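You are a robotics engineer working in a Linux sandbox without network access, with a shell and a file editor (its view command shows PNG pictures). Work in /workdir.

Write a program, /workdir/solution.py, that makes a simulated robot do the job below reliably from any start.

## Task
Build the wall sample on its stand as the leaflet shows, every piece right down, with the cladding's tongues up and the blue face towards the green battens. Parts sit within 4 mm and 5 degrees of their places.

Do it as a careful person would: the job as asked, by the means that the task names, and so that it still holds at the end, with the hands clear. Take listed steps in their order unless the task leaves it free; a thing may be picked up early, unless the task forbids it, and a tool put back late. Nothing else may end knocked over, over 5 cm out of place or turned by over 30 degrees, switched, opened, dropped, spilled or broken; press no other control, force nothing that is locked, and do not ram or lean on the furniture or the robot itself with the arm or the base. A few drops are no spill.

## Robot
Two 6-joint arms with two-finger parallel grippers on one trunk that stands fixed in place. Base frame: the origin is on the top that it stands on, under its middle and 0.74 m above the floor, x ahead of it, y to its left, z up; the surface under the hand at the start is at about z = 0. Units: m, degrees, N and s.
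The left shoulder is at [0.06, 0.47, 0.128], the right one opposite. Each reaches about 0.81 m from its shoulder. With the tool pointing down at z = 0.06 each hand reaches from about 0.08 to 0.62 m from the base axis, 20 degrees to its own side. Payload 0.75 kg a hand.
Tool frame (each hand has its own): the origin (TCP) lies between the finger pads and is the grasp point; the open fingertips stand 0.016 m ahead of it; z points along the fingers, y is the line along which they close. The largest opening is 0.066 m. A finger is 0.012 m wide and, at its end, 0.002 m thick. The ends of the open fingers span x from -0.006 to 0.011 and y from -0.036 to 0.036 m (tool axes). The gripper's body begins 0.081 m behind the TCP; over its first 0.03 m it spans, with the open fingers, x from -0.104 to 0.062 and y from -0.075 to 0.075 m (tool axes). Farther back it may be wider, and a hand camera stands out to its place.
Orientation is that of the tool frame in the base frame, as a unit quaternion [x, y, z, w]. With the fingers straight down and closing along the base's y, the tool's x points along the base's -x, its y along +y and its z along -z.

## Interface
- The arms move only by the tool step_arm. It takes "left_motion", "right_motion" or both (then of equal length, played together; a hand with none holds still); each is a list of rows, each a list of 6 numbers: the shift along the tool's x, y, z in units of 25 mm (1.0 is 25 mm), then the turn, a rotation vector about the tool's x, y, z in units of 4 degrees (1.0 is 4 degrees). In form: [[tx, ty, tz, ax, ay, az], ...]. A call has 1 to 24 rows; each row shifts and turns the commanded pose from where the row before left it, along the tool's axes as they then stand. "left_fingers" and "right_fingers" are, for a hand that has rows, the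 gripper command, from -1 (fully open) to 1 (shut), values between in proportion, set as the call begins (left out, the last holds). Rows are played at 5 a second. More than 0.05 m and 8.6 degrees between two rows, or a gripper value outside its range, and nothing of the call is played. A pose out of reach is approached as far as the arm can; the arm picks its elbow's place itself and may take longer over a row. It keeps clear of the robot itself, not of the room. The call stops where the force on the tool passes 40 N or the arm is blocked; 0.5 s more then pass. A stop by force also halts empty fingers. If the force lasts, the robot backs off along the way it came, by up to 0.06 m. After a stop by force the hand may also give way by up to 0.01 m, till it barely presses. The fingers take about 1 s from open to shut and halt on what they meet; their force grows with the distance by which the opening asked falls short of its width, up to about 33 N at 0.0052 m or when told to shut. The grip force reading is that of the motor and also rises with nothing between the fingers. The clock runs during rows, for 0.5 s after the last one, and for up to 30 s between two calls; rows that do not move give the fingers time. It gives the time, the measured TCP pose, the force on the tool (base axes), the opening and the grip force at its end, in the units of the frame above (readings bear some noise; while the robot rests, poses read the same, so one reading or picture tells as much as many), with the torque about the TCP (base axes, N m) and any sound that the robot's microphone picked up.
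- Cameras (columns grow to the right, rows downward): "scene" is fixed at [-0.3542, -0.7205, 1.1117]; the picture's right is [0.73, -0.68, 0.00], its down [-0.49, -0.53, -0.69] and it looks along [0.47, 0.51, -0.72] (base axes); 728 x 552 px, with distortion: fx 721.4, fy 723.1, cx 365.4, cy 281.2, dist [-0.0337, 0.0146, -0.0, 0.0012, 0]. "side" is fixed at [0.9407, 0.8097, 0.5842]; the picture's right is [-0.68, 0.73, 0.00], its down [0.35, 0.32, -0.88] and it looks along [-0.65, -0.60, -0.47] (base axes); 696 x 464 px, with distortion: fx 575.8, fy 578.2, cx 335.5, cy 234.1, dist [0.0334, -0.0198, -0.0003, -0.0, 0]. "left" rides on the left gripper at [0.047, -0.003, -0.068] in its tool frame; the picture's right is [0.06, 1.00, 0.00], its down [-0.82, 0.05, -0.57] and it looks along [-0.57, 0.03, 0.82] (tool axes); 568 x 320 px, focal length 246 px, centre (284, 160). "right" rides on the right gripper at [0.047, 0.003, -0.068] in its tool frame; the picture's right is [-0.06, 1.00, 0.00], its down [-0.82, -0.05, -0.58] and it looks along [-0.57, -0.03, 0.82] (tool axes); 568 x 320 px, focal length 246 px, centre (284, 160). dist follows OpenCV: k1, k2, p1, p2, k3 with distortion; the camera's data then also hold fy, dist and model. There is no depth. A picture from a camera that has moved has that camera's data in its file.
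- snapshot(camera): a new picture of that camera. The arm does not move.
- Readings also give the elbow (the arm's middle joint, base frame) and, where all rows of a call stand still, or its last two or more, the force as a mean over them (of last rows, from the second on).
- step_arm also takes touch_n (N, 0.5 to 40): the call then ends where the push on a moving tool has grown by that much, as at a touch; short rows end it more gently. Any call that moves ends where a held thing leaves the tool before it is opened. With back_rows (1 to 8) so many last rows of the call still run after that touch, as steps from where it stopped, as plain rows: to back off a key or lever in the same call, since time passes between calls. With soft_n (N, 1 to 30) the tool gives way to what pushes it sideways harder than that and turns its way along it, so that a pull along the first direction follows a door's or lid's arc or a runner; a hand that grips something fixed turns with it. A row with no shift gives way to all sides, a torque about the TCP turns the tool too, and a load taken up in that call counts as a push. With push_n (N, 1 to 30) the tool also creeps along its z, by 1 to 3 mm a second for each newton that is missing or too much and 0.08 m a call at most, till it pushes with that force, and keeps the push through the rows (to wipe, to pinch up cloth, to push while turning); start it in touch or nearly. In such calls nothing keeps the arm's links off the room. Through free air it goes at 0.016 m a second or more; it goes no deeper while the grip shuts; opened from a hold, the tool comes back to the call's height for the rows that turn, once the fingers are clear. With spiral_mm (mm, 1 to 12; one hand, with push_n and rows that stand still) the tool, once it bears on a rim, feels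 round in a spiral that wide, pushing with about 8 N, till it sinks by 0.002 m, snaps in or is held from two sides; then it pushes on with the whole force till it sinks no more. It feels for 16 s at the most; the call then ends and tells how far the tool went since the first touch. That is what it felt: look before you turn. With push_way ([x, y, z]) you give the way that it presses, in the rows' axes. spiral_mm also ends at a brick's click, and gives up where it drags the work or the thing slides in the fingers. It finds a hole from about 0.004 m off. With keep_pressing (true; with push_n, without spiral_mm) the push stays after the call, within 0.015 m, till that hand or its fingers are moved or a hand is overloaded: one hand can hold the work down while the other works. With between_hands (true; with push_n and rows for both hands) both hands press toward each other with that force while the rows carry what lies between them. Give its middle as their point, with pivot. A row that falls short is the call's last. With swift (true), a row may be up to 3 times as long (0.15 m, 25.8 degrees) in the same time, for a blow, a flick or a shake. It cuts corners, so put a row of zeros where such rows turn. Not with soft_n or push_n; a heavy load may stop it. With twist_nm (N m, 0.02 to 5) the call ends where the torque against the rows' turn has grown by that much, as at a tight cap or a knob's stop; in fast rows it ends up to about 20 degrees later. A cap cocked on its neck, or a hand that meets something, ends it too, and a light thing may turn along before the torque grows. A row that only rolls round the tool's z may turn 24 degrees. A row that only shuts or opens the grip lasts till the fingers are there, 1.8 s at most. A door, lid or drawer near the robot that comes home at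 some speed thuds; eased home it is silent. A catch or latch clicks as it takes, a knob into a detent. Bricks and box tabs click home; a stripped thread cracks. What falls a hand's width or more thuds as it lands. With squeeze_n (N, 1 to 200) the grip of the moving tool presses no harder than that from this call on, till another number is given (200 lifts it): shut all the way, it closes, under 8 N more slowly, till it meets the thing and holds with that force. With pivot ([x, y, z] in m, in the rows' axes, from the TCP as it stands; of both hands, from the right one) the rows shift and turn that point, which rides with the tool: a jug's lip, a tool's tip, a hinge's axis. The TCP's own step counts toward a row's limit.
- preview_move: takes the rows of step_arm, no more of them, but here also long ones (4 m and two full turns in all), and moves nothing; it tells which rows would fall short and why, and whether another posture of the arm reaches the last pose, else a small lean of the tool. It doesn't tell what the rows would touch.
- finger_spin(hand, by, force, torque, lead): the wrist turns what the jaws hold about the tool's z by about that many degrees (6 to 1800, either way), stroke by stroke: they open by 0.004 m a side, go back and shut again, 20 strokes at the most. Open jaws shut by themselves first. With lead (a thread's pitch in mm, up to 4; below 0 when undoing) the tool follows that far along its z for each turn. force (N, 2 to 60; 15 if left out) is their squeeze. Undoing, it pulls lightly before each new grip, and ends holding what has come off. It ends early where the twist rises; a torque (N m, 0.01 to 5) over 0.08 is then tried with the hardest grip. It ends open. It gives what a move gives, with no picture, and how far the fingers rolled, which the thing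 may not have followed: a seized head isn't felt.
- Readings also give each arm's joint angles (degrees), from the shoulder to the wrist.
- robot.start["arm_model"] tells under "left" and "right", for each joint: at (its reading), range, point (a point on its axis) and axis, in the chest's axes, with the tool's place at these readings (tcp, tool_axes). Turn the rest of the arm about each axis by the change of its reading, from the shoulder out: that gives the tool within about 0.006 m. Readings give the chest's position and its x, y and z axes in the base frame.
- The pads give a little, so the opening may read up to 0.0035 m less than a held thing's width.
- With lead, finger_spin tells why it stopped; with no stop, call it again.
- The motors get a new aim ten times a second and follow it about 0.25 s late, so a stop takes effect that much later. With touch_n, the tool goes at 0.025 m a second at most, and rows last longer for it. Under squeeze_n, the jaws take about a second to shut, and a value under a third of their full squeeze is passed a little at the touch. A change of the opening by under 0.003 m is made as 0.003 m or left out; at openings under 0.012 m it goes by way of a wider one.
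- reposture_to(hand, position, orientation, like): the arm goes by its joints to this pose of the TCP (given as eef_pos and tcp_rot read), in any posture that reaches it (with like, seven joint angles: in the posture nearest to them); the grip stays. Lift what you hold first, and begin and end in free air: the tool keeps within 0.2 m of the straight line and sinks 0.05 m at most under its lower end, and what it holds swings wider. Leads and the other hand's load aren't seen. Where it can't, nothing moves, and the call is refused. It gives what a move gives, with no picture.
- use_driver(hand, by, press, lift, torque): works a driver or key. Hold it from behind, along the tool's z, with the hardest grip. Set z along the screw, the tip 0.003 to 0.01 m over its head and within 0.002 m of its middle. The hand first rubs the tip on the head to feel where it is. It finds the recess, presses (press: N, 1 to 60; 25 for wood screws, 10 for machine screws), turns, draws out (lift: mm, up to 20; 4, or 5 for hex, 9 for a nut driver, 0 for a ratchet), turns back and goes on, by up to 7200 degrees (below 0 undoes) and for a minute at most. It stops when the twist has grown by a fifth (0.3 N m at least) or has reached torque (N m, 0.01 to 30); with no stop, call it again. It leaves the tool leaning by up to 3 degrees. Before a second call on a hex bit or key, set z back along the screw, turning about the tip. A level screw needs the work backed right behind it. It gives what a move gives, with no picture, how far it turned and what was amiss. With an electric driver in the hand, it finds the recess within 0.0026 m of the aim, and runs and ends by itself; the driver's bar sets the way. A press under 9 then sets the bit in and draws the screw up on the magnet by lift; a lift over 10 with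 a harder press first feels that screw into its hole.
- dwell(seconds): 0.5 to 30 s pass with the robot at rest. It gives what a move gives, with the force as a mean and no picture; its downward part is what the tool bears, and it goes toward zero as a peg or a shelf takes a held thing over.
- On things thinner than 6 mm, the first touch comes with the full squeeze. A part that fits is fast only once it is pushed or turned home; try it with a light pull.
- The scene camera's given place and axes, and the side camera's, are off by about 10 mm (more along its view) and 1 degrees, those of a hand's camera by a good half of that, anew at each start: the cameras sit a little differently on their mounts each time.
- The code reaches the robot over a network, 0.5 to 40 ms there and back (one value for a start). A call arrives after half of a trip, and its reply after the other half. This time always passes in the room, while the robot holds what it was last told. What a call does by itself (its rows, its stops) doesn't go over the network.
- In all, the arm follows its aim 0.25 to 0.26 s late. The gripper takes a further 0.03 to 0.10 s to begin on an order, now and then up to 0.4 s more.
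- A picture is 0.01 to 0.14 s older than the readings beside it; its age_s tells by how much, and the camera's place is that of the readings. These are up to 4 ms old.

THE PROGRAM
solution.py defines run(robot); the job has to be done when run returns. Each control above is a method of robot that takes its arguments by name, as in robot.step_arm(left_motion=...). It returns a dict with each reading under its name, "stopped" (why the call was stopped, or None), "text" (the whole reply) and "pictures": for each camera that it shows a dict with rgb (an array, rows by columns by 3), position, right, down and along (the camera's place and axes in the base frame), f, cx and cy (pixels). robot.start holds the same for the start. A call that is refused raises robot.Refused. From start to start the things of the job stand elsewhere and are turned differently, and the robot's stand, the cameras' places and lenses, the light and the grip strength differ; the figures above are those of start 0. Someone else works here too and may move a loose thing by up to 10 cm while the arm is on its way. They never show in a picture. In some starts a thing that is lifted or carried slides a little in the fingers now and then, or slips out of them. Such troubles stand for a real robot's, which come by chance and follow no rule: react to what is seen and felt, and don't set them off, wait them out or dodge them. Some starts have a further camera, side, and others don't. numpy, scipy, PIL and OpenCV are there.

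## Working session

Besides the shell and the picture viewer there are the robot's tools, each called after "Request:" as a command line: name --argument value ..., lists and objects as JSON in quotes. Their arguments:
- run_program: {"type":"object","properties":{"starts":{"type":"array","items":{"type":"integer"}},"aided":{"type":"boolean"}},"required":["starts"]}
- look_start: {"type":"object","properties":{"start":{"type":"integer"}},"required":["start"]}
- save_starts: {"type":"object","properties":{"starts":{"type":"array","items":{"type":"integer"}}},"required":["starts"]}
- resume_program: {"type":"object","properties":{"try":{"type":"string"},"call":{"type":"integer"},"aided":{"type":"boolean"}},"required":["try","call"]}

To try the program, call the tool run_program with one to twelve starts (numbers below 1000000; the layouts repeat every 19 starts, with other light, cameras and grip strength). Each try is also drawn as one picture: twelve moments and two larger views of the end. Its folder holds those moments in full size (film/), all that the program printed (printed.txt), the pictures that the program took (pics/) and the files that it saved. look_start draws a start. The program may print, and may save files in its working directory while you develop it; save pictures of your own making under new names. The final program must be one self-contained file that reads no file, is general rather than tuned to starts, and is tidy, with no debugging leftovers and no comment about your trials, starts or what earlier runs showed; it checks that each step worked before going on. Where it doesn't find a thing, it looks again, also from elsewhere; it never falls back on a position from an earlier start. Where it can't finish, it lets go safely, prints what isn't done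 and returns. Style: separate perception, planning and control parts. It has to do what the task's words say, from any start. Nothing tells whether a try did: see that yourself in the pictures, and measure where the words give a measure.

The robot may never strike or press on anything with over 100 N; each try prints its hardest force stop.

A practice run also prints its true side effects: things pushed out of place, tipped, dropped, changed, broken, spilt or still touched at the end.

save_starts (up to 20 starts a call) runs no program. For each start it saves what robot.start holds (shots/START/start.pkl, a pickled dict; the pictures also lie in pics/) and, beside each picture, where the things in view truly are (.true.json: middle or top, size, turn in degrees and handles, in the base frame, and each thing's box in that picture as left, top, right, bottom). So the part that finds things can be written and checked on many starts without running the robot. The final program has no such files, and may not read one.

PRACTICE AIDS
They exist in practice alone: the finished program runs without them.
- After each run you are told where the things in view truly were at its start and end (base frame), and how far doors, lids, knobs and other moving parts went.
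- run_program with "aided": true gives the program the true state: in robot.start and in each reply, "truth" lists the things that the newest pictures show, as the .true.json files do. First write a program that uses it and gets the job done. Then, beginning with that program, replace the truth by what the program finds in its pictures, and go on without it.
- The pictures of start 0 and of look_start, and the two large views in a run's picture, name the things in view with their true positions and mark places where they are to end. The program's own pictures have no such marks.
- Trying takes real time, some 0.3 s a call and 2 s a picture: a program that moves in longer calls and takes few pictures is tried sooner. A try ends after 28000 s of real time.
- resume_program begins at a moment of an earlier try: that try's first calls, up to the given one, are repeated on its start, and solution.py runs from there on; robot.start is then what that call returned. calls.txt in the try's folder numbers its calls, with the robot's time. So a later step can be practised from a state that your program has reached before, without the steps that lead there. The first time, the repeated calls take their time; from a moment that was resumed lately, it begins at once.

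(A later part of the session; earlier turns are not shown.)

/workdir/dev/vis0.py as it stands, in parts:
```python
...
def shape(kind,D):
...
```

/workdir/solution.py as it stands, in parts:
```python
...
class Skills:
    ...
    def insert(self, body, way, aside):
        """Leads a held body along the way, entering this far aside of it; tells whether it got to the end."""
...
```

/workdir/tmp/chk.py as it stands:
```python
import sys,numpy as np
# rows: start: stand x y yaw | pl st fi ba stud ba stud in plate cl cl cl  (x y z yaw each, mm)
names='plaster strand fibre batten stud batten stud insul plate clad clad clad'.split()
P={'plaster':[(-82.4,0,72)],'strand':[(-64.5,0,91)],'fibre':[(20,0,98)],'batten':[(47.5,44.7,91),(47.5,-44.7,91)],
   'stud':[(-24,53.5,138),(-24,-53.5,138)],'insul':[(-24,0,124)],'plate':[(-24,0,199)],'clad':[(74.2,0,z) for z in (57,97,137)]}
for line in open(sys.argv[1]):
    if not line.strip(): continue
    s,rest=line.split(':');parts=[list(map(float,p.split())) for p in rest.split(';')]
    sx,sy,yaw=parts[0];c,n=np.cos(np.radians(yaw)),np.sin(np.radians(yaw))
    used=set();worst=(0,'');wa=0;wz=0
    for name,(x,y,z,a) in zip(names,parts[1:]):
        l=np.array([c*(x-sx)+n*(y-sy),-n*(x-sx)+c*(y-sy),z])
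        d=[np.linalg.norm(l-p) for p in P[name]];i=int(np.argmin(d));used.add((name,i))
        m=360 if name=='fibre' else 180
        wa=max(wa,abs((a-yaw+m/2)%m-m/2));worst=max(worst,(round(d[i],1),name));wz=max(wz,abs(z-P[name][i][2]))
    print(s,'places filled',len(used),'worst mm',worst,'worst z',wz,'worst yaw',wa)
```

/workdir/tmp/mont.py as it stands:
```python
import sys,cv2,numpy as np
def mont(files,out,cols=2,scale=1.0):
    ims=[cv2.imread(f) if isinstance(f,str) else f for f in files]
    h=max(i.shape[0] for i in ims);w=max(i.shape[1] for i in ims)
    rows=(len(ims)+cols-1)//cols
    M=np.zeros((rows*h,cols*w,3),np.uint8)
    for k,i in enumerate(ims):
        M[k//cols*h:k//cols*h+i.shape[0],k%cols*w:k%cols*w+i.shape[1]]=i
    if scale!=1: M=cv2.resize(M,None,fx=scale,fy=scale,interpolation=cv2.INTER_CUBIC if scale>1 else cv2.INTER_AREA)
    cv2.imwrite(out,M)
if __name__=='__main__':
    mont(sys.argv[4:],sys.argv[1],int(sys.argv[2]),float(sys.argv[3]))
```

View /workdir/tmp/end033.png

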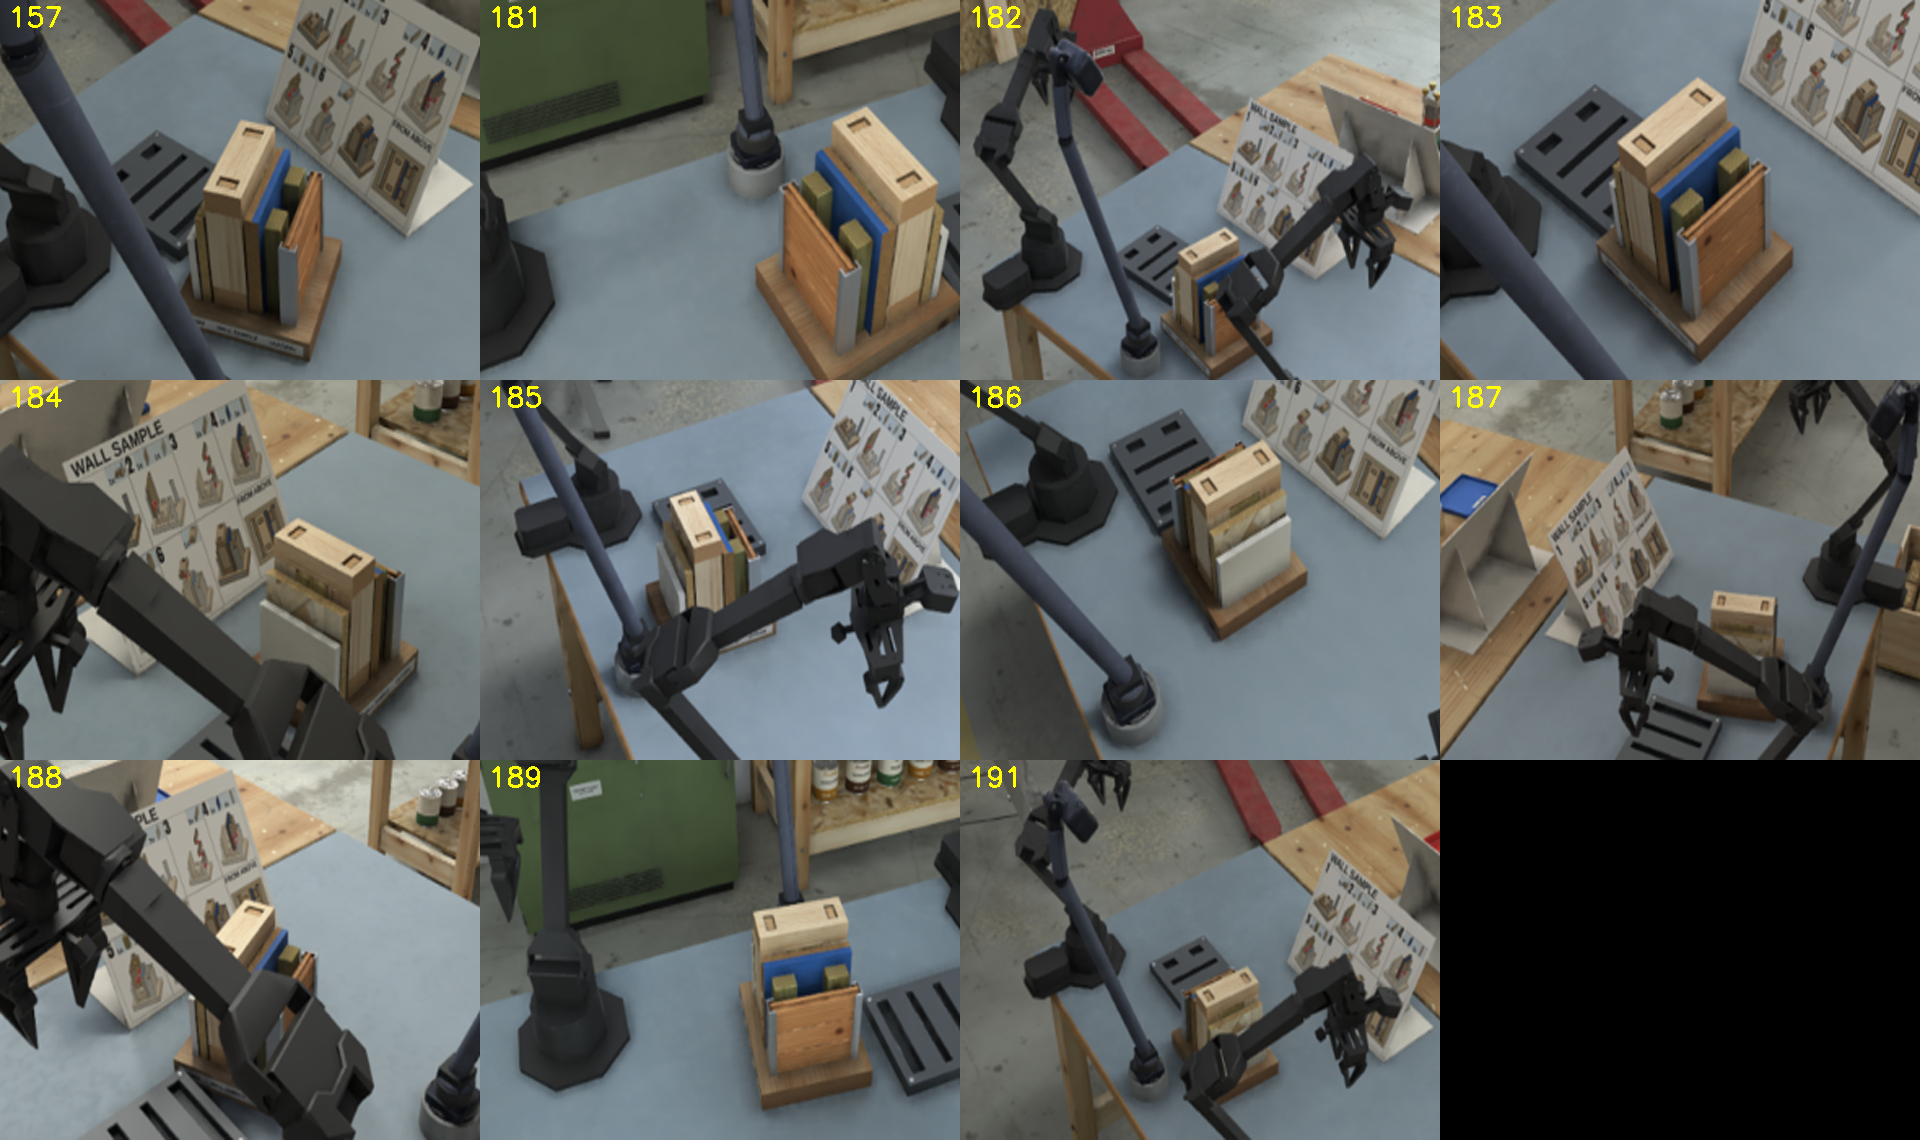

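Request:
run_program --starts '[192,193,194,195,196,198,199,228]'

```text
start 192: the program ran to its end; ended at 1399 s after 971 calls; force stops 0; side effects: none; picture: runs/034_start192/film.png
truly, at the start (base frame, m): sample stand middle [0.27, 0.135, 0.079], turned 168.0 degrees; plasterboard piece middle [0.285, 0.37, 0.066], turned -90.0 degrees; strand board piece middle [0.285, 0.42, 0.085], turned -90.0 degrees; fibre board piece middle [0.285, 0.31, 0.092], turned -90.0 degrees; treated batten middle [0.181, 0.578, 0.079], turned 36.0 degrees; tenoned stud middle [0.448, 0.066, 0.074], turned 107.0 degrees; treated batten middle [0.299, 0.591, 0.079], turned 32.0 degrees; tenoned stud middle [0.336, -0.264, 0.074], turned 89.0 degrees; insulation block middle [0.466, -0.174, 0.06], turned -141.0 degrees; top plate middle [0.089, -0.284, 0.015], turned 47.0 degrees; cladding board middle [0.199, -0.029, 0.023], turned -102.0 degrees; cladding board middle [0.377, -0.118, 0.023], turned -173.0 degrees; cladding board middle [0.194, -0.143, 0.023], turned -80.0 degrees
truly, at the end (base frame, m): sample stand middle [0.27, 0.135, 0.079], turned 168.0 degrees; plasterboard piece middle [0.351, 0.117, 0.072], turned -12.0 degrees; strand board piece middle [0.333, 0.121, 0.091], turned 168.0 degrees; fibre board piece middle [0.25, 0.139, 0.098], turned 168.0 degrees; treated batten middle [0.214, 0.1, 0.091], turned 168.0 degrees; tenoned stud middle [0.304, 0.182, 0.138], turned 168.0 degrees; treated batten middle [0.232, 0.189, 0.091], turned 168.0 degrees; tenoned stud middle [0.282, 0.077, 0.138], turned 168.0 degrees; insulation block middle [0.295, 0.13, 0.124], turned 168.0 degrees; top plate middle [0.293, 0.13, 0.199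], turned -12.0 degrees; cladding board middle [0.197, 0.15, 0.057], turned -12.0 degrees; cladding board middle [0.197, 0.149, 0.097], turned -12.0 degrees; cladding board middle [0.197, 0.15, 0.137], turned -12.0 degrees
Trying the strand board again: it is not where it was.
The wall sample is built.

start 193: the program ran to its end; ended at 1301 s after 927 calls; force stops 0; side effects: none; picture: runs/034_start193/film.png
truly, at the start (base frame, m): sample stand middle [0.242, 0.025, 0.079], turned -93.0 degrees; plasterboard piece middle [0.285, 0.27, 0.066], turned -90.0 degrees; strand board piece middle [0.285, 0.33, 0.085], turned -90.0 degrees; fibre board piece middle [0.285, 0.21, 0.092], turned -90.0 degrees; treated batten middle [0.338, 0.477, 0.028], turned 90.0 degrees; tenoned stud middle [0.427, -0.184, 0.074], turned 90.0 degrees; treated batten middle [0.476, 0.257, 0.079], turned 22.0 degrees; tenoned stud middle [0.392, -0.276, 0.074], turned -118.0 degrees; insulation block middle [0.518, -0.423, 0.06], turned 142.0 degrees; top plate middle [0.269, -0.328, 0.015], turned 31.0 degrees; cladding board middle [0.259, -0.156, 0.023], turned -61.0 degrees; cladding board middle [0.074, -0.245, 0.023], turned -51.0 degrees; cladding board middle [0.401, -0.044, 0.023], turned 171.0 degrees; leaflet middle [0.618, 0.052, 0.133], turned -88.0 degrees
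truly, at the end (base frame, m): sample stand middle [0.242, 0.025, 0.079], turned -93.0 degrees; plasterboard piece middle [0.247, 0.108, 0.072], turned -93.0 degrees; strand board piece middle [0.246, 0.089, 0.091], turned -93.0 degrees; fibre board piece middle [0.241, 0.005, 0.098], turned -93.0 degrees; treated batten middle [0.284, -0.025, 0.091], turned 87.0 degrees; tenoned stud middle [0.297, 0.046, 0.138], turned 87.0 degrees; treated batten middle [0.195, -0.02, 0.091], turned -93.0 degrees; tenoned stud middle [0.19, 0.052, 0.138], turned -93.0 degrees; insulation block middle [0.244, 0.049, 0.124], turned -93.0 degrees; top plate middle [0.244, 0.049, 0.199], turned -93.0 degrees; cladding board middle [0.239, -0.049, 0.057], turned 87.0 degrees; cladding board middle [0.238, -0.05, 0.137], turned -93.0 degrees; cladding board middle [0.239, -0.049, 0.097], turned -93.0 degrees
Trying the insulation block again: the right arm does not reach.
The wall sample is built.

start 194: the program ran to its end; ended at 1380 s after 1012 calls; force stops 0; side effects: none; picture: runs/034_start194/film.png
truly, at the start (base frame, m): sample stand middle [0.233, -0.078, 0.079], turned -105.0 degrees; plasterboard piece middle [0.285, 0.17, 0.066], turned -90.0 degrees; strand board piece middle [0.285, 0.23, 0.085], turned -90.0 degrees; fibre board piece middle [0.285, 0.11, 0.092], turned -90.0 degrees; treated batten middle [0.24, 0.295, 0.085], turned -90.0 degrees; tenoned stud middle [0.492, -0.184, 0.074], turned -62.0 degrees; treated batten middle [0.508, 0.227, 0.079], turned 56.0 degrees; tenoned stud middle [0.507, -0.349, 0.074], turned -66.0 degrees; insulation block middle [0.124, -0.274, 0.06], turned -116.0 degrees; top plate middle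 [0.219, -0.528, 0.015], turned -10.0 degrees; cladding board middle [0.349, -0.279, 0.023], turned -82.0 degrees; cladding board middle [0.348, -0.456, 0.023], turned -16.0 degrees; cladding board middle [0.322, -0.338, 0.023], turned -92.0 degrees; leaflet middle [0.662, -0.063, 0.133], turned -91.0 degrees
truly, at the end (base frame, m): sample stand middle [0.234, -0.078, 0.079], turned -105.0 degrees; plasterboard piece middle [0.255, 0.002, 0.072], turned 75.0 degrees; strand board piece middle [0.251, -0.016, 0.091], turned 75.0 degrees; fibre board piece middle [0.228, -0.097, 0.098], turned -105.0 degrees; treated batten middle [0.178, -0.112, 0.091], turned -106.0 degrees; tenoned stud middle [0.188, -0.041, 0.138], turned 75.0 degrees; treated batten middle [0.265, -0.136, 0.091], turned -105.0 degrees; tenoned stud middle [0.292, -0.069, 0.138], turned 75.0 degrees; insulation block middle [0.239, -0.057, 0.124], turned -105.0 degrees; top plate middle [0.24, -0.055, 0.199], turned 75.0 degrees; cladding board middle [0.215, -0.15, 0.057], turned 75.0 degrees; cladding board middle [0.215, -0.15, 0.097], turned -105.0 degrees; cladding board middle [0.215, -0.15, 0.137], turned -105.0 degrees
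The wall sample is built.

start 195: the program ran to its end; ended at 1448 s after 1024 calls; force stops 0; side effects: none; picture: runs/034_start195/film.png
truly, at the start (base frame, m): sample stand middle [0.232, 0.126, 0.079], turned -71.0 degrees; plasterboard piece middle [0.285, 0.37, 0.066], turned -90.0 degrees; strand board piece middle [0.285, 0.42, 0.085], turned -90.0 degrees; fibre board piece middle [0.285, 0.31, 0.092], turned -90.0 degrees; treated batten middle [0.32, 0.581, 0.079], turned -38.0 degrees; tenoned stud middle [0.423, 0.157, 0.074], turned 177.0 degrees; treated batten middle [0.505, 0.443, 0.079], turned -16.0 degrees; tenoned stud middle [0.417, -0.023, 0.074], turned 93.0 degrees; insulation block middle [0.516, -0.186, 0.06], turned -86.0 degrees; top plate middle [0.186, -0.285, 0.015], turned -152.0 degrees; cladding board middle [0.225, -0.053, 0.023], turned -90.0 degrees; cladding board middle [0.321, -0.098, 0.023], turned -86.0 degrees; cladding board middle [0.192, -0.143, 0.023], turned -85.0 degrees; leaflet middle [0.612, 0.161, 0.133], turned -104.0 degrees
truly, at the end (base frame, m): sample stand middle [0.232, 0.126, 0.079], turned -71.0 degrees; plasterboard piece middle [0.205, 0.204, 0.072], turned 109.0 degrees; strand board piece middle [0.211, 0.187, 0.091], turned -71.0 degrees; fibre board piece middle [0.239, 0.108, 0.098], turned -71.0 degrees; treated batten middle [0.205, 0.067, 0.091], turned 109.0 degrees; tenoned stud middle [0.173, 0.131, 0.138], turned 109.0 degrees; treated batten middle [0.29, 0.096, 0.091], turned -71.0 degrees; tenoned stud middle [0.274, 0.166, 0.138], turned 109.0 degrees; insulation block middle [0.224, 0.149, 0.124], turned -71.0 degrees; top plate middle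 [0.225, 0.148, 0.199], turned 109.0 degrees; cladding board middle [0.257, 0.056, 0.057], turned 109.0 degrees; cladding board middle [0.257, 0.056, 0.097], turned 109.0 degrees; cladding board middle [0.256, 0.056, 0.137], turned -71.0 degrees
Trying the cladding board again: the right arm stopped: stopped in row 6 (right hand): the held thing left the tool; the commanded pose is now the measured one.
Trying the cladding board again: the right arm does not reach.
Trying the top plate again: it is not where it was.
The wall sample is built.

start 196: the program ran to its end; ended at 1341 s after 958 calls; force stops 0; side effects: none; picture: runs/034_start196/film.png
truly, at the start (base frame, m): sample stand middle [0.197, 0.149, 0.079], turned 92.0 degrees; plasterboard piece middle [0.285, 0.37, 0.066], turned -90.0 degrees; strand board piece middle [0.285, 0.42, 0.085], turned -90.0 degrees; fibre board piece middle [0.285, 0.31, 0.092], turned -90.0 degrees; treated batten middle [0.243, 0.554, 0.079], turned -137.0 degrees; tenoned stud middle [0.539, -0.15, 0.074], turned 137.0 degrees; treated batten middle [0.427, 0.575, 0.079], turned 62.0 degrees; tenoned stud middle [0.432, -0.202, 0.074], turned 173.0 degrees; insulation block middle [0.175, -0.369, 0.06], turned 28.0 degrees; top plate middle [0.306, -0.175, 0.015], turned 17.0 degrees; cladding board middle [0.167, -0.032, 0.023], turned -99.0 degrees; cladding board middle [0.192, -0.199, 0.023], turned 161.0 degrees; cladding board middle [0.463, 0.113, 0.023], turned 155.0 degrees
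truly, at the end (base frame, m): sample stand middle [0.197, 0.149, 0.079], turned 92.0 degrees; plasterboard piece middle [0.2, 0.066, 0.072], turned -88.0 degrees; strand board piece middle [0.199, 0.084, 0.091], turned 92.0 degrees; fibre board piece middle [0.196, 0.169, 0.098], turned 92.0 degrees; treated batten middle [0.15, 0.195, 0.091], turned 92.0 degrees; tenoned stud middle [0.144, 0.123, 0.138], turned 92.0 degrees; treated batten middle [0.24, 0.198, 0.091], turned 92.0 degrees; tenoned stud middle [0.251, 0.127, 0.138], turned -88.0 degrees; insulation block middle [0.198, 0.125, 0.124], turned -88.0 degrees; top plate middle [0.198, 0.125, 0.199], turned -88.0 degrees; cladding board middle [0.195, 0.223, 0.097], turned 92.0 degrees; cladding board middle [0.194, 0.223, 0.137], turned 92.0 degrees; cladding board middle [0.195, 0.223, 0.057], turned 92.0 degrees
Trying the strand board again: it is not where it was.
Trying the top plate again: the left arm stopped: stopped in row 5 (left hand): the held thing left the tool; the commanded pose is now the measured one.
The wall sample is built.

start 198: the program ran to its end; ended at 1709 s after 1115 calls; force stops 0; side effects: none; picture: runs/034_start198/film.png
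truly, at the start (base frame, m): sample stand middle [0.32, 0.017, 0.079], turned 82.0 degrees; plasterboard piece middle [0.285, 0.27, 0.066], turned -90.0 degrees; strand board piece middle [0.285, 0.33, 0.085], turned -90.0 degrees; fibre board piece middle [0.285, 0.21, 0.092], turned -90.0 degrees; treated batten middle [0.236, 0.623, 0.013], turned 100.0 degrees; tenoned stud middle [0.306, -0.353, 0.074], turned 163.0 degrees; treated batten middle [0.409, 0.374, 0.079], turned -1.0 degrees; tenoned stud middle [0.388, -0.189, 0.074], turned 136.0 degrees; insulation block middle [0.547, -0.332, 0.06], turned 141.0 degrees; top plate middle [0.082, -0.287, 0.015], turned -116.0 degrees; cladding board middle [0.245, -0.147, 0.023], turned -95.0 degrees; cladding board middle [0.256, -0.201, 0.023], turned -82.0 degrees; cladding board middle [0.469, -0.069, 0.023], turned -179.0 degrees; leaflet middle [0.619, 0.02, 0.133], turned -94.0 degrees
truly, at the end (base frame, m): sample stand middle [0.32, 0.017, 0.079], turned 82.0 degrees; plasterboard piece middle [0.309, -0.065, 0.072], turned 82.0 degrees; strand board piece middle [0.312, -0.047, 0.091], turned -98.0 degrees; fibre board piece middle [0.322, 0.036, 0.098], turned 83.0 degrees; treated batten middle [0.281, 0.07, 0.091], turned 82.0 degrees; tenoned stud middle [0.264, 0.0, 0.138], turned 82.0 degrees; treated batten middle [0.371, 0.058, 0.091], turned -98.0 degrees; tenoned stud middle [0.37, -0.014, 0.138], turned 82.0 degrees; insulation block middle [0.317, -0.007, 0.124], turned -97.0 degrees; top plate middle [0.317, -0.007, 0.199], turned 82.0 degrees; cladding board middle [0.33, 0.09, 0.137], turned -98.0 degrees; cladding board middle [0.33, 0.09, 0.097], turned -98.0 degrees; cladding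 board middle [0.33, 0.09, 0.057], turned -98.0 degrees
Trying the plasterboard again: the left arm stopped: stopped in row 7 (left hand): the held thing left the tool; the commanded pose is now the measured one.
Trying the plasterboard again: the left arm does not reach.
Trying the fibre board again: it is not where it was.
Trying the top plate again: the right arm fell short.
The wall sample is built.

start 199: the program ran to its end; ended at 1386 s after 1013 calls; force stops 0; side effects: none; picture: runs/034_start199/film.png
truly, at the start (base frame, m): sample stand middle [0.253, 0.017, 0.079], turned -81.0 degrees; plasterboard piece middle [0.285, 0.27, 0.066], turned -90.0 degrees; strand board piece middle [0.285, 0.33, 0.085], turned -90.0 degrees; fibre board piece middle [0.285, 0.21, 0.092], turned -90.0 degrees; treated batten middle [0.301, 0.528, 0.079], turned -13.0 degrees; tenoned stud middle [0.491, 0.044, 0.074], turned 16.0 degrees; treated batten middle [0.51, 0.223, 0.079], turned -79.0 degrees; tenoned stud middle [0.143, -0.295, 0.074], turned 121.0 degrees; insulation block middle [0.359, -0.45, 0.06], turned -32.0 degrees; top plate middle [0.445, -0.196, 0.015], turned -66.0 degrees; cladding board middle [0.249, -0.16, 0.023], turned -104.0 degrees; cladding board middle [0.435, -0.316, 0.023], turned 81.0 degrees; cladding board middle [0.213, -0.488, 0.023], turned -14.0 degrees; leaflet middle [0.662, 0.029, 0.133], turned -90.0 degrees
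truly, at the end (base frame, m): sample stand middle [0.253, 0.017, 0.079], turned -81.0 degrees; plasterboard piece middle [0.24, 0.099, 0.072], turned -81.0 degrees; strand board piece middle [0.243, 0.081, 0.091], turned 99.0 degrees; fibre board piece middle [0.256, -0.003, 0.098], turned -81.0 degrees; treated batten middle [0.216, -0.037, 0.091], turned -81.0 degrees; tenoned stud middle [0.196, 0.032, 0.138], turned -81.0 degrees; treated batten middle [0.305, -0.023, 0.091], turned -81.0 degrees; tenoned stud middle [0.302, 0.049, 0.138], turned -81.0 degrees; insulation block middle [0.249, 0.038, 0.124], turned -81.0 degrees; top plate middle [0.25, 0.04, 0.199], turned 99.0 degrees; cladding board middle [0.265, -0.057, 0.097], turned 99.0 degrees; cladding board middle [0.265, -0.056, 0.057], turned 99.0 degrees; cladding board middle [0.265, -0.057, 0.137], turned 99.0 degrees
The wall sample is built.

start 228: the program ran to its end; ended at 1248 s after 889 calls; force stops 0; side effects: none; picture: runs/034_start228/film.png
truly, at the start (base frame, m): sample stand middle [0.201, 0.095, 0.079], turned 174.0 degrees; plasterboard piece middle [0.285, 0.37, 0.066], turned -90.0 degrees; strand board piece middle [0.285, 0.42, 0.085], turned -90.0 degrees; fibre board piece middle [0.285, 0.31, 0.092], turned -90.0 degrees; treated batten middle [0.218, 0.622, 0.013], turned -132.0 degrees; tenoned stud middle [0.357, -0.105, 0.074], turned 32.0 degrees; treated batten middle [0.333, 0.554, 0.079], turned 23.0 degrees; tenoned stud middle [0.425, -0.188, 0.074], turned -4.0 degrees; insulation block middle [0.566, -0.269, 0.06], turned 7.0 degrees; top plate middle [0.206, -0.324, 0.015], turned -170.0 degrees; cladding board middle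 [0.219, -0.143, 0.023], turned -2.0 degrees; cladding board middle [0.438, 0.11, 0.023], turned 78.0 degrees; cladding board middle [0.431, -0.017, 0.023], turned -79.0 degrees
truly, at the end (base frame, m): sample stand middle [0.201, 0.096, 0.079], turned 174.0 degrees; plasterboard piece middle [0.283, 0.087, 0.072], turned -6.0 degrees; strand board piece middle [0.265, 0.089, 0.091], turned -6.0 degrees; fibre board piece middle [0.181, 0.098, 0.098], turned 174.0 degrees; treated batten middle [0.149, 0.056, 0.091], turned -6.0 degrees; tenoned stud middle [0.23, 0.147, 0.138], turned -6.0 degrees; treated batten middle [0.159, 0.145, 0.091], turned 174.0 degrees; tenoned stud middle [0.22, 0.04, 0.138], turned -6.0 degrees; insulation block middle [0.225, 0.094, 0.124], turned 174.0 degrees; top plate middle [0.225, 0.093, 0.199], turned -6.0 degrees; cladding board middle [0.127, 0.103, 0.097], turned -6.0 degrees; cladding board middle [0.127, 0.103, 0.057], turned -6.0 degrees; cladding board middle [0.127, 0.103, 0.137], turned -6.0 degrees
The wall sample is built.
```

```bash
cd /workdir; cat > tmp/t034.txt <<'E'
192: 270 135 168; 351 117 72 -12; 333 121 91 168; 250 139 98 168; 214 100 91 168; 304 182 138 168; 232 189 91 168; 282 77 138 168; 295 130 124 168; 293 130 199 -12; 197 150 57 -12; 197 149 97 -12; 197 150 137 -12
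193: 242 25 -93; 247 108 72 -93; 246 89 91 -93; 241 5 98 -93; 284 -25 91 87; 297 46 138 87; 195 -20 91 -93; 190 52 138 -93; 244 49 124 -93; 244 49 199 -93; 239 -49 57 87; 238 -50 137 -93; 239 -49 97 -93
194: 234 -78 -105; 255 2 72 75; 251 -16 91 75; 228 -97 98 -105; 178 -112 91 -106; 188 -41 138 75; 265 -136 91 -105; 292 -69 138 75; 239 -57 124 -105; 240 -55 199 75; 215 -150 57 75; 215 -150 97 -105; 215 -150 137 -105
195: 232 126 -71; 205 204 72 109; 211 187 91 -71; 239 108 98 -71; 205 67 91 109; 173 131 138 109; 290 96 91 -71; 274 166 138 109; 224 149 124 -71; 225 148 199 109; 257 56 57 109; 257 56 97 109; 256 56 137 -71
196: 197 149 92; 200 66 72 -88; 199 84 91 92; 196 169 98 92; 150 195 91 92; 144 123 138 92; 240 198 91 92; 251 127 138 -88; 198 125 124 -88; 198 125 199 -88; 195 223 97 92; 194 223 137 92; 195 223 57 92
198: 320 17 82; 309 -65 72 82; 312 -47 91 -98; 322 36 98 83; 281 70 91 82; 264 0 138 82; 371 58 91 -98; 370 -14 138 82; 317 -7 124 -97; 317 -7 199 82; 330 90 137 -98; 330 90 97 -98; 330 90 57 -98
199: 253 17 -81; 240 99 72 -81; 243 81 91 99; 256 -3 98 -81; 216 -37 91 -81; 196 32 138 -81; 305 -23 91 -81; 302 49 138 -81; 249 38 124 -81; 250 40 199 99; 265 -57 97 99; 265 -56 57 99; 265 -57 137 99
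228: 201 96 174; 283 87 72 -6; 265 89 91 -6; 181 98 98 174; 149 56 91 -6; 230 147 138 -6; 159 145 91 174; 220 40 138 -6; 225 94 124 174; 225 93 199 -6; 127 103 97 -6; 127 103 57 -6; 127 103 137 -6
E
python3 tmp/chk.py tmp/t034.txt; python3 - <<'E'
import cv2,glob,sys,numpy as np
sys.path.insert(0,'tmp')
from mont import mont
ims=[]
for s in [192,193,194,195,196,198,199,228]:
    f=sorted(glob.glob(f'runs/034_start{s}/film/*.png'))[-1];i=cv2.imread(f)
    h,w=i.shape[:2];c=cv2.resize(i[int(.22*h):int(.72*h),int(.25*w):int(.72*w)],(480,380),interpolation=cv2.INTER_CUBIC)
    cv2.putText(c,str(s),(8,26),0,.9,(0,255,255),2);ims.append(c)
mont(ims,'tmp/end034.png',4)
E
for s in 192 193 194 195 196 198 199 228; do cmp runs/034_start$s/solution.py solution.py; done; md5sum solution.py; cat runs/03[34]_start*/printed.txt | sed 's/stopped in row.*left the tool.*/SLIP/' | sort | uniq -c; grep -n -E "^\s*#|  # " solution.py | cut -c1-170 | head -70
```

```text
192 places filled 12 worst mm (np.float64(1.5), 'insul') worst z 0 worst yaw 0
193 places filled 12 worst mm (np.float64(1.0), 'plaster') worst z 0 worst yaw 0
194 places filled 12 worst mm (np.float64(2.5), 'insul') worst z 0 worst yaw 1.0
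195 places filled 12 worst mm (np.float64(1.1), 'plate') worst z 0 worst yaw 0
196 places filled 12 worst mm (np.float64(0.7), 'plaster') worst z 0 worst yaw 0
198 places filled 12 worst mm (np.float64(1.4), 'batten') worst z 0 worst yaw 1.0
199 places filled 12 worst mm (np.float64(2.7), 'insul') worst z 0 worst yaw 0
228 places filled 12 worst mm (np.float64(0.8), 'stud') worst z 0 worst yaw 0
eea1d1c342256b7efdca730701d13f91  solution.py
     19 The wall sample is built.
      1 Trying the cladding board again: it is not where it was.
      1 Trying the cladding board again: the right arm does not reach.
      1 Trying the cladding board again: the right arm stopped: SLIP
      2 Trying the fibre board again: it is not where it was.
      1 Trying the insulation block again: the right arm does not reach.
      1 Trying the plasterboard again: the left arm does not reach.
      1 Trying the plasterboard again: the left arm stopped: SLIP
      4 Trying the strand board again: it is not where it was.
      1 Trying the strand board again: the left arm stopped: SLIP
      1 Trying the stud again: the right arm stopped: SLIP
      1 Trying the top plate again: it is not where it was.
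      1 Trying the top plate again: the left arm stopped: SLIP
      1 Trying the top plate again: the right arm fell short.
26:# ======================================================================================
27:# Models
28:# ======================================================================================
182:# ---- The arms ------------------------------------------------------------------------
188:PADS_UPRIGHT = 0.55  # the closing axis rises by no more than this while the pads count as upright
190:FOLD, MOST_FOLD = np.array([0, 0, 1, 0, 0.19, 0]), 160.5 * DEG  # elbow and wrist together bring the hand to the shoulder
264:# ---- The things ----------------------------------------------------------------------
265:# Each kind is drawn upright, with the origin in the middle of its underside.
440:# ======================================================================================
441:# Perception
442:# ======================================================================================
485:        self.troubles = []  # postures in which a step went wrong
585:# ---- Pictures and edges --------------------------------------------------------------
656:    along: np.ndarray   # half of each piece, in pixels
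657:    normal: np.ndarray  # one step across it: a pixel, or more from so near that the model's flaws show
658:    slope: np.ndarray   # steps across the edge for a small motion of the thing, in its own axes
659:    weight: np.ndarray  # inverse variance of a piece that is found
743:    count: int = 0                  # edge samples in sight
744:    quality: float = 0.0            # how well they lie on edges, from 0 to 1
745:    information: np.ndarray = None  # normal equations for a motion in the thing's own axes
796:# ---- Colours and the search for things -----------------------------------------------
798:# Warmth, greenness and brightness of each colour against the table's (logarithms): means, then spreads.
877:        layers, count = (3, 160) if kind in FIXTURES else (len(LAYERS), 80)  # large things show best near the table
913:# ---- The scene -----------------------------------------------------------------------
962:    # Tracking
1052:    # Finding
1174:# ======================================================================================
1175:# Planning
1176:# ======================================================================================
1197:    tipped: bool = False  # a long board goes in with one corner first
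1198:    sideways: tuple = ()  # lower ways in from the wall's ends, each in place of the stops before the last two
1248:# In the order of the leaflet's steps.
1603:# ---- Routes --------------------------------------------------------------------------
1691:    trees = [[[end]] for end in ends]  # each node is kept as the way that leads to it
1719:# ---- Viewpoints ----------------------------------------------------------------------
1721:# Postures of the right arm, mirrored for the left: out of the way, and looking over the table from all sides.
1779:# ======================================================================================
1780:# Control
1781:# ======================================================================================
1784:STRIDE, SHORT_STRIDE = 0.011, 0.007  # the longest steps near things and into a slot
1785:JAM = 0.005  # the lag that tells that a step met something
1917:# ---- Skills --------------------------------------------------------------------------
1933:    # Getting about
1971:    # Taking and setting down
2089:    # Fitting parts
2199:# ======================================================================================
2200:# The job
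2201:# ======================================================================================
2209:    MISSES = np.array([0, 0, 1.5, -1.5]) * MM  # tried in turn where a part does not go in
2224:    # Finding things
2272:    # Building
```

View /workdir/tmp/end034.png

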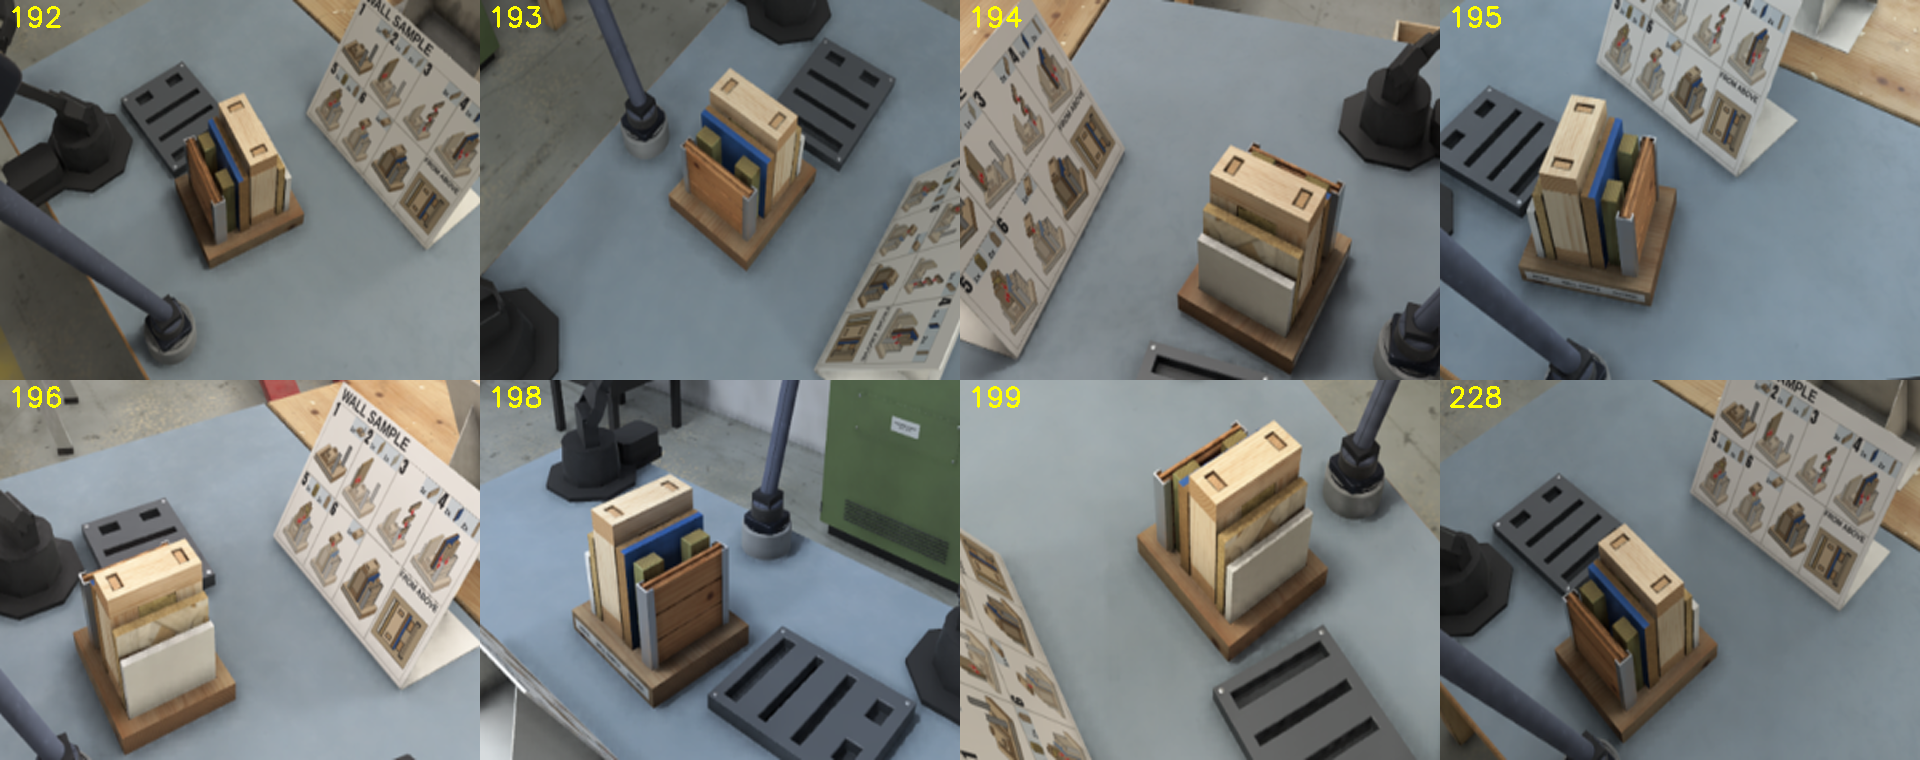

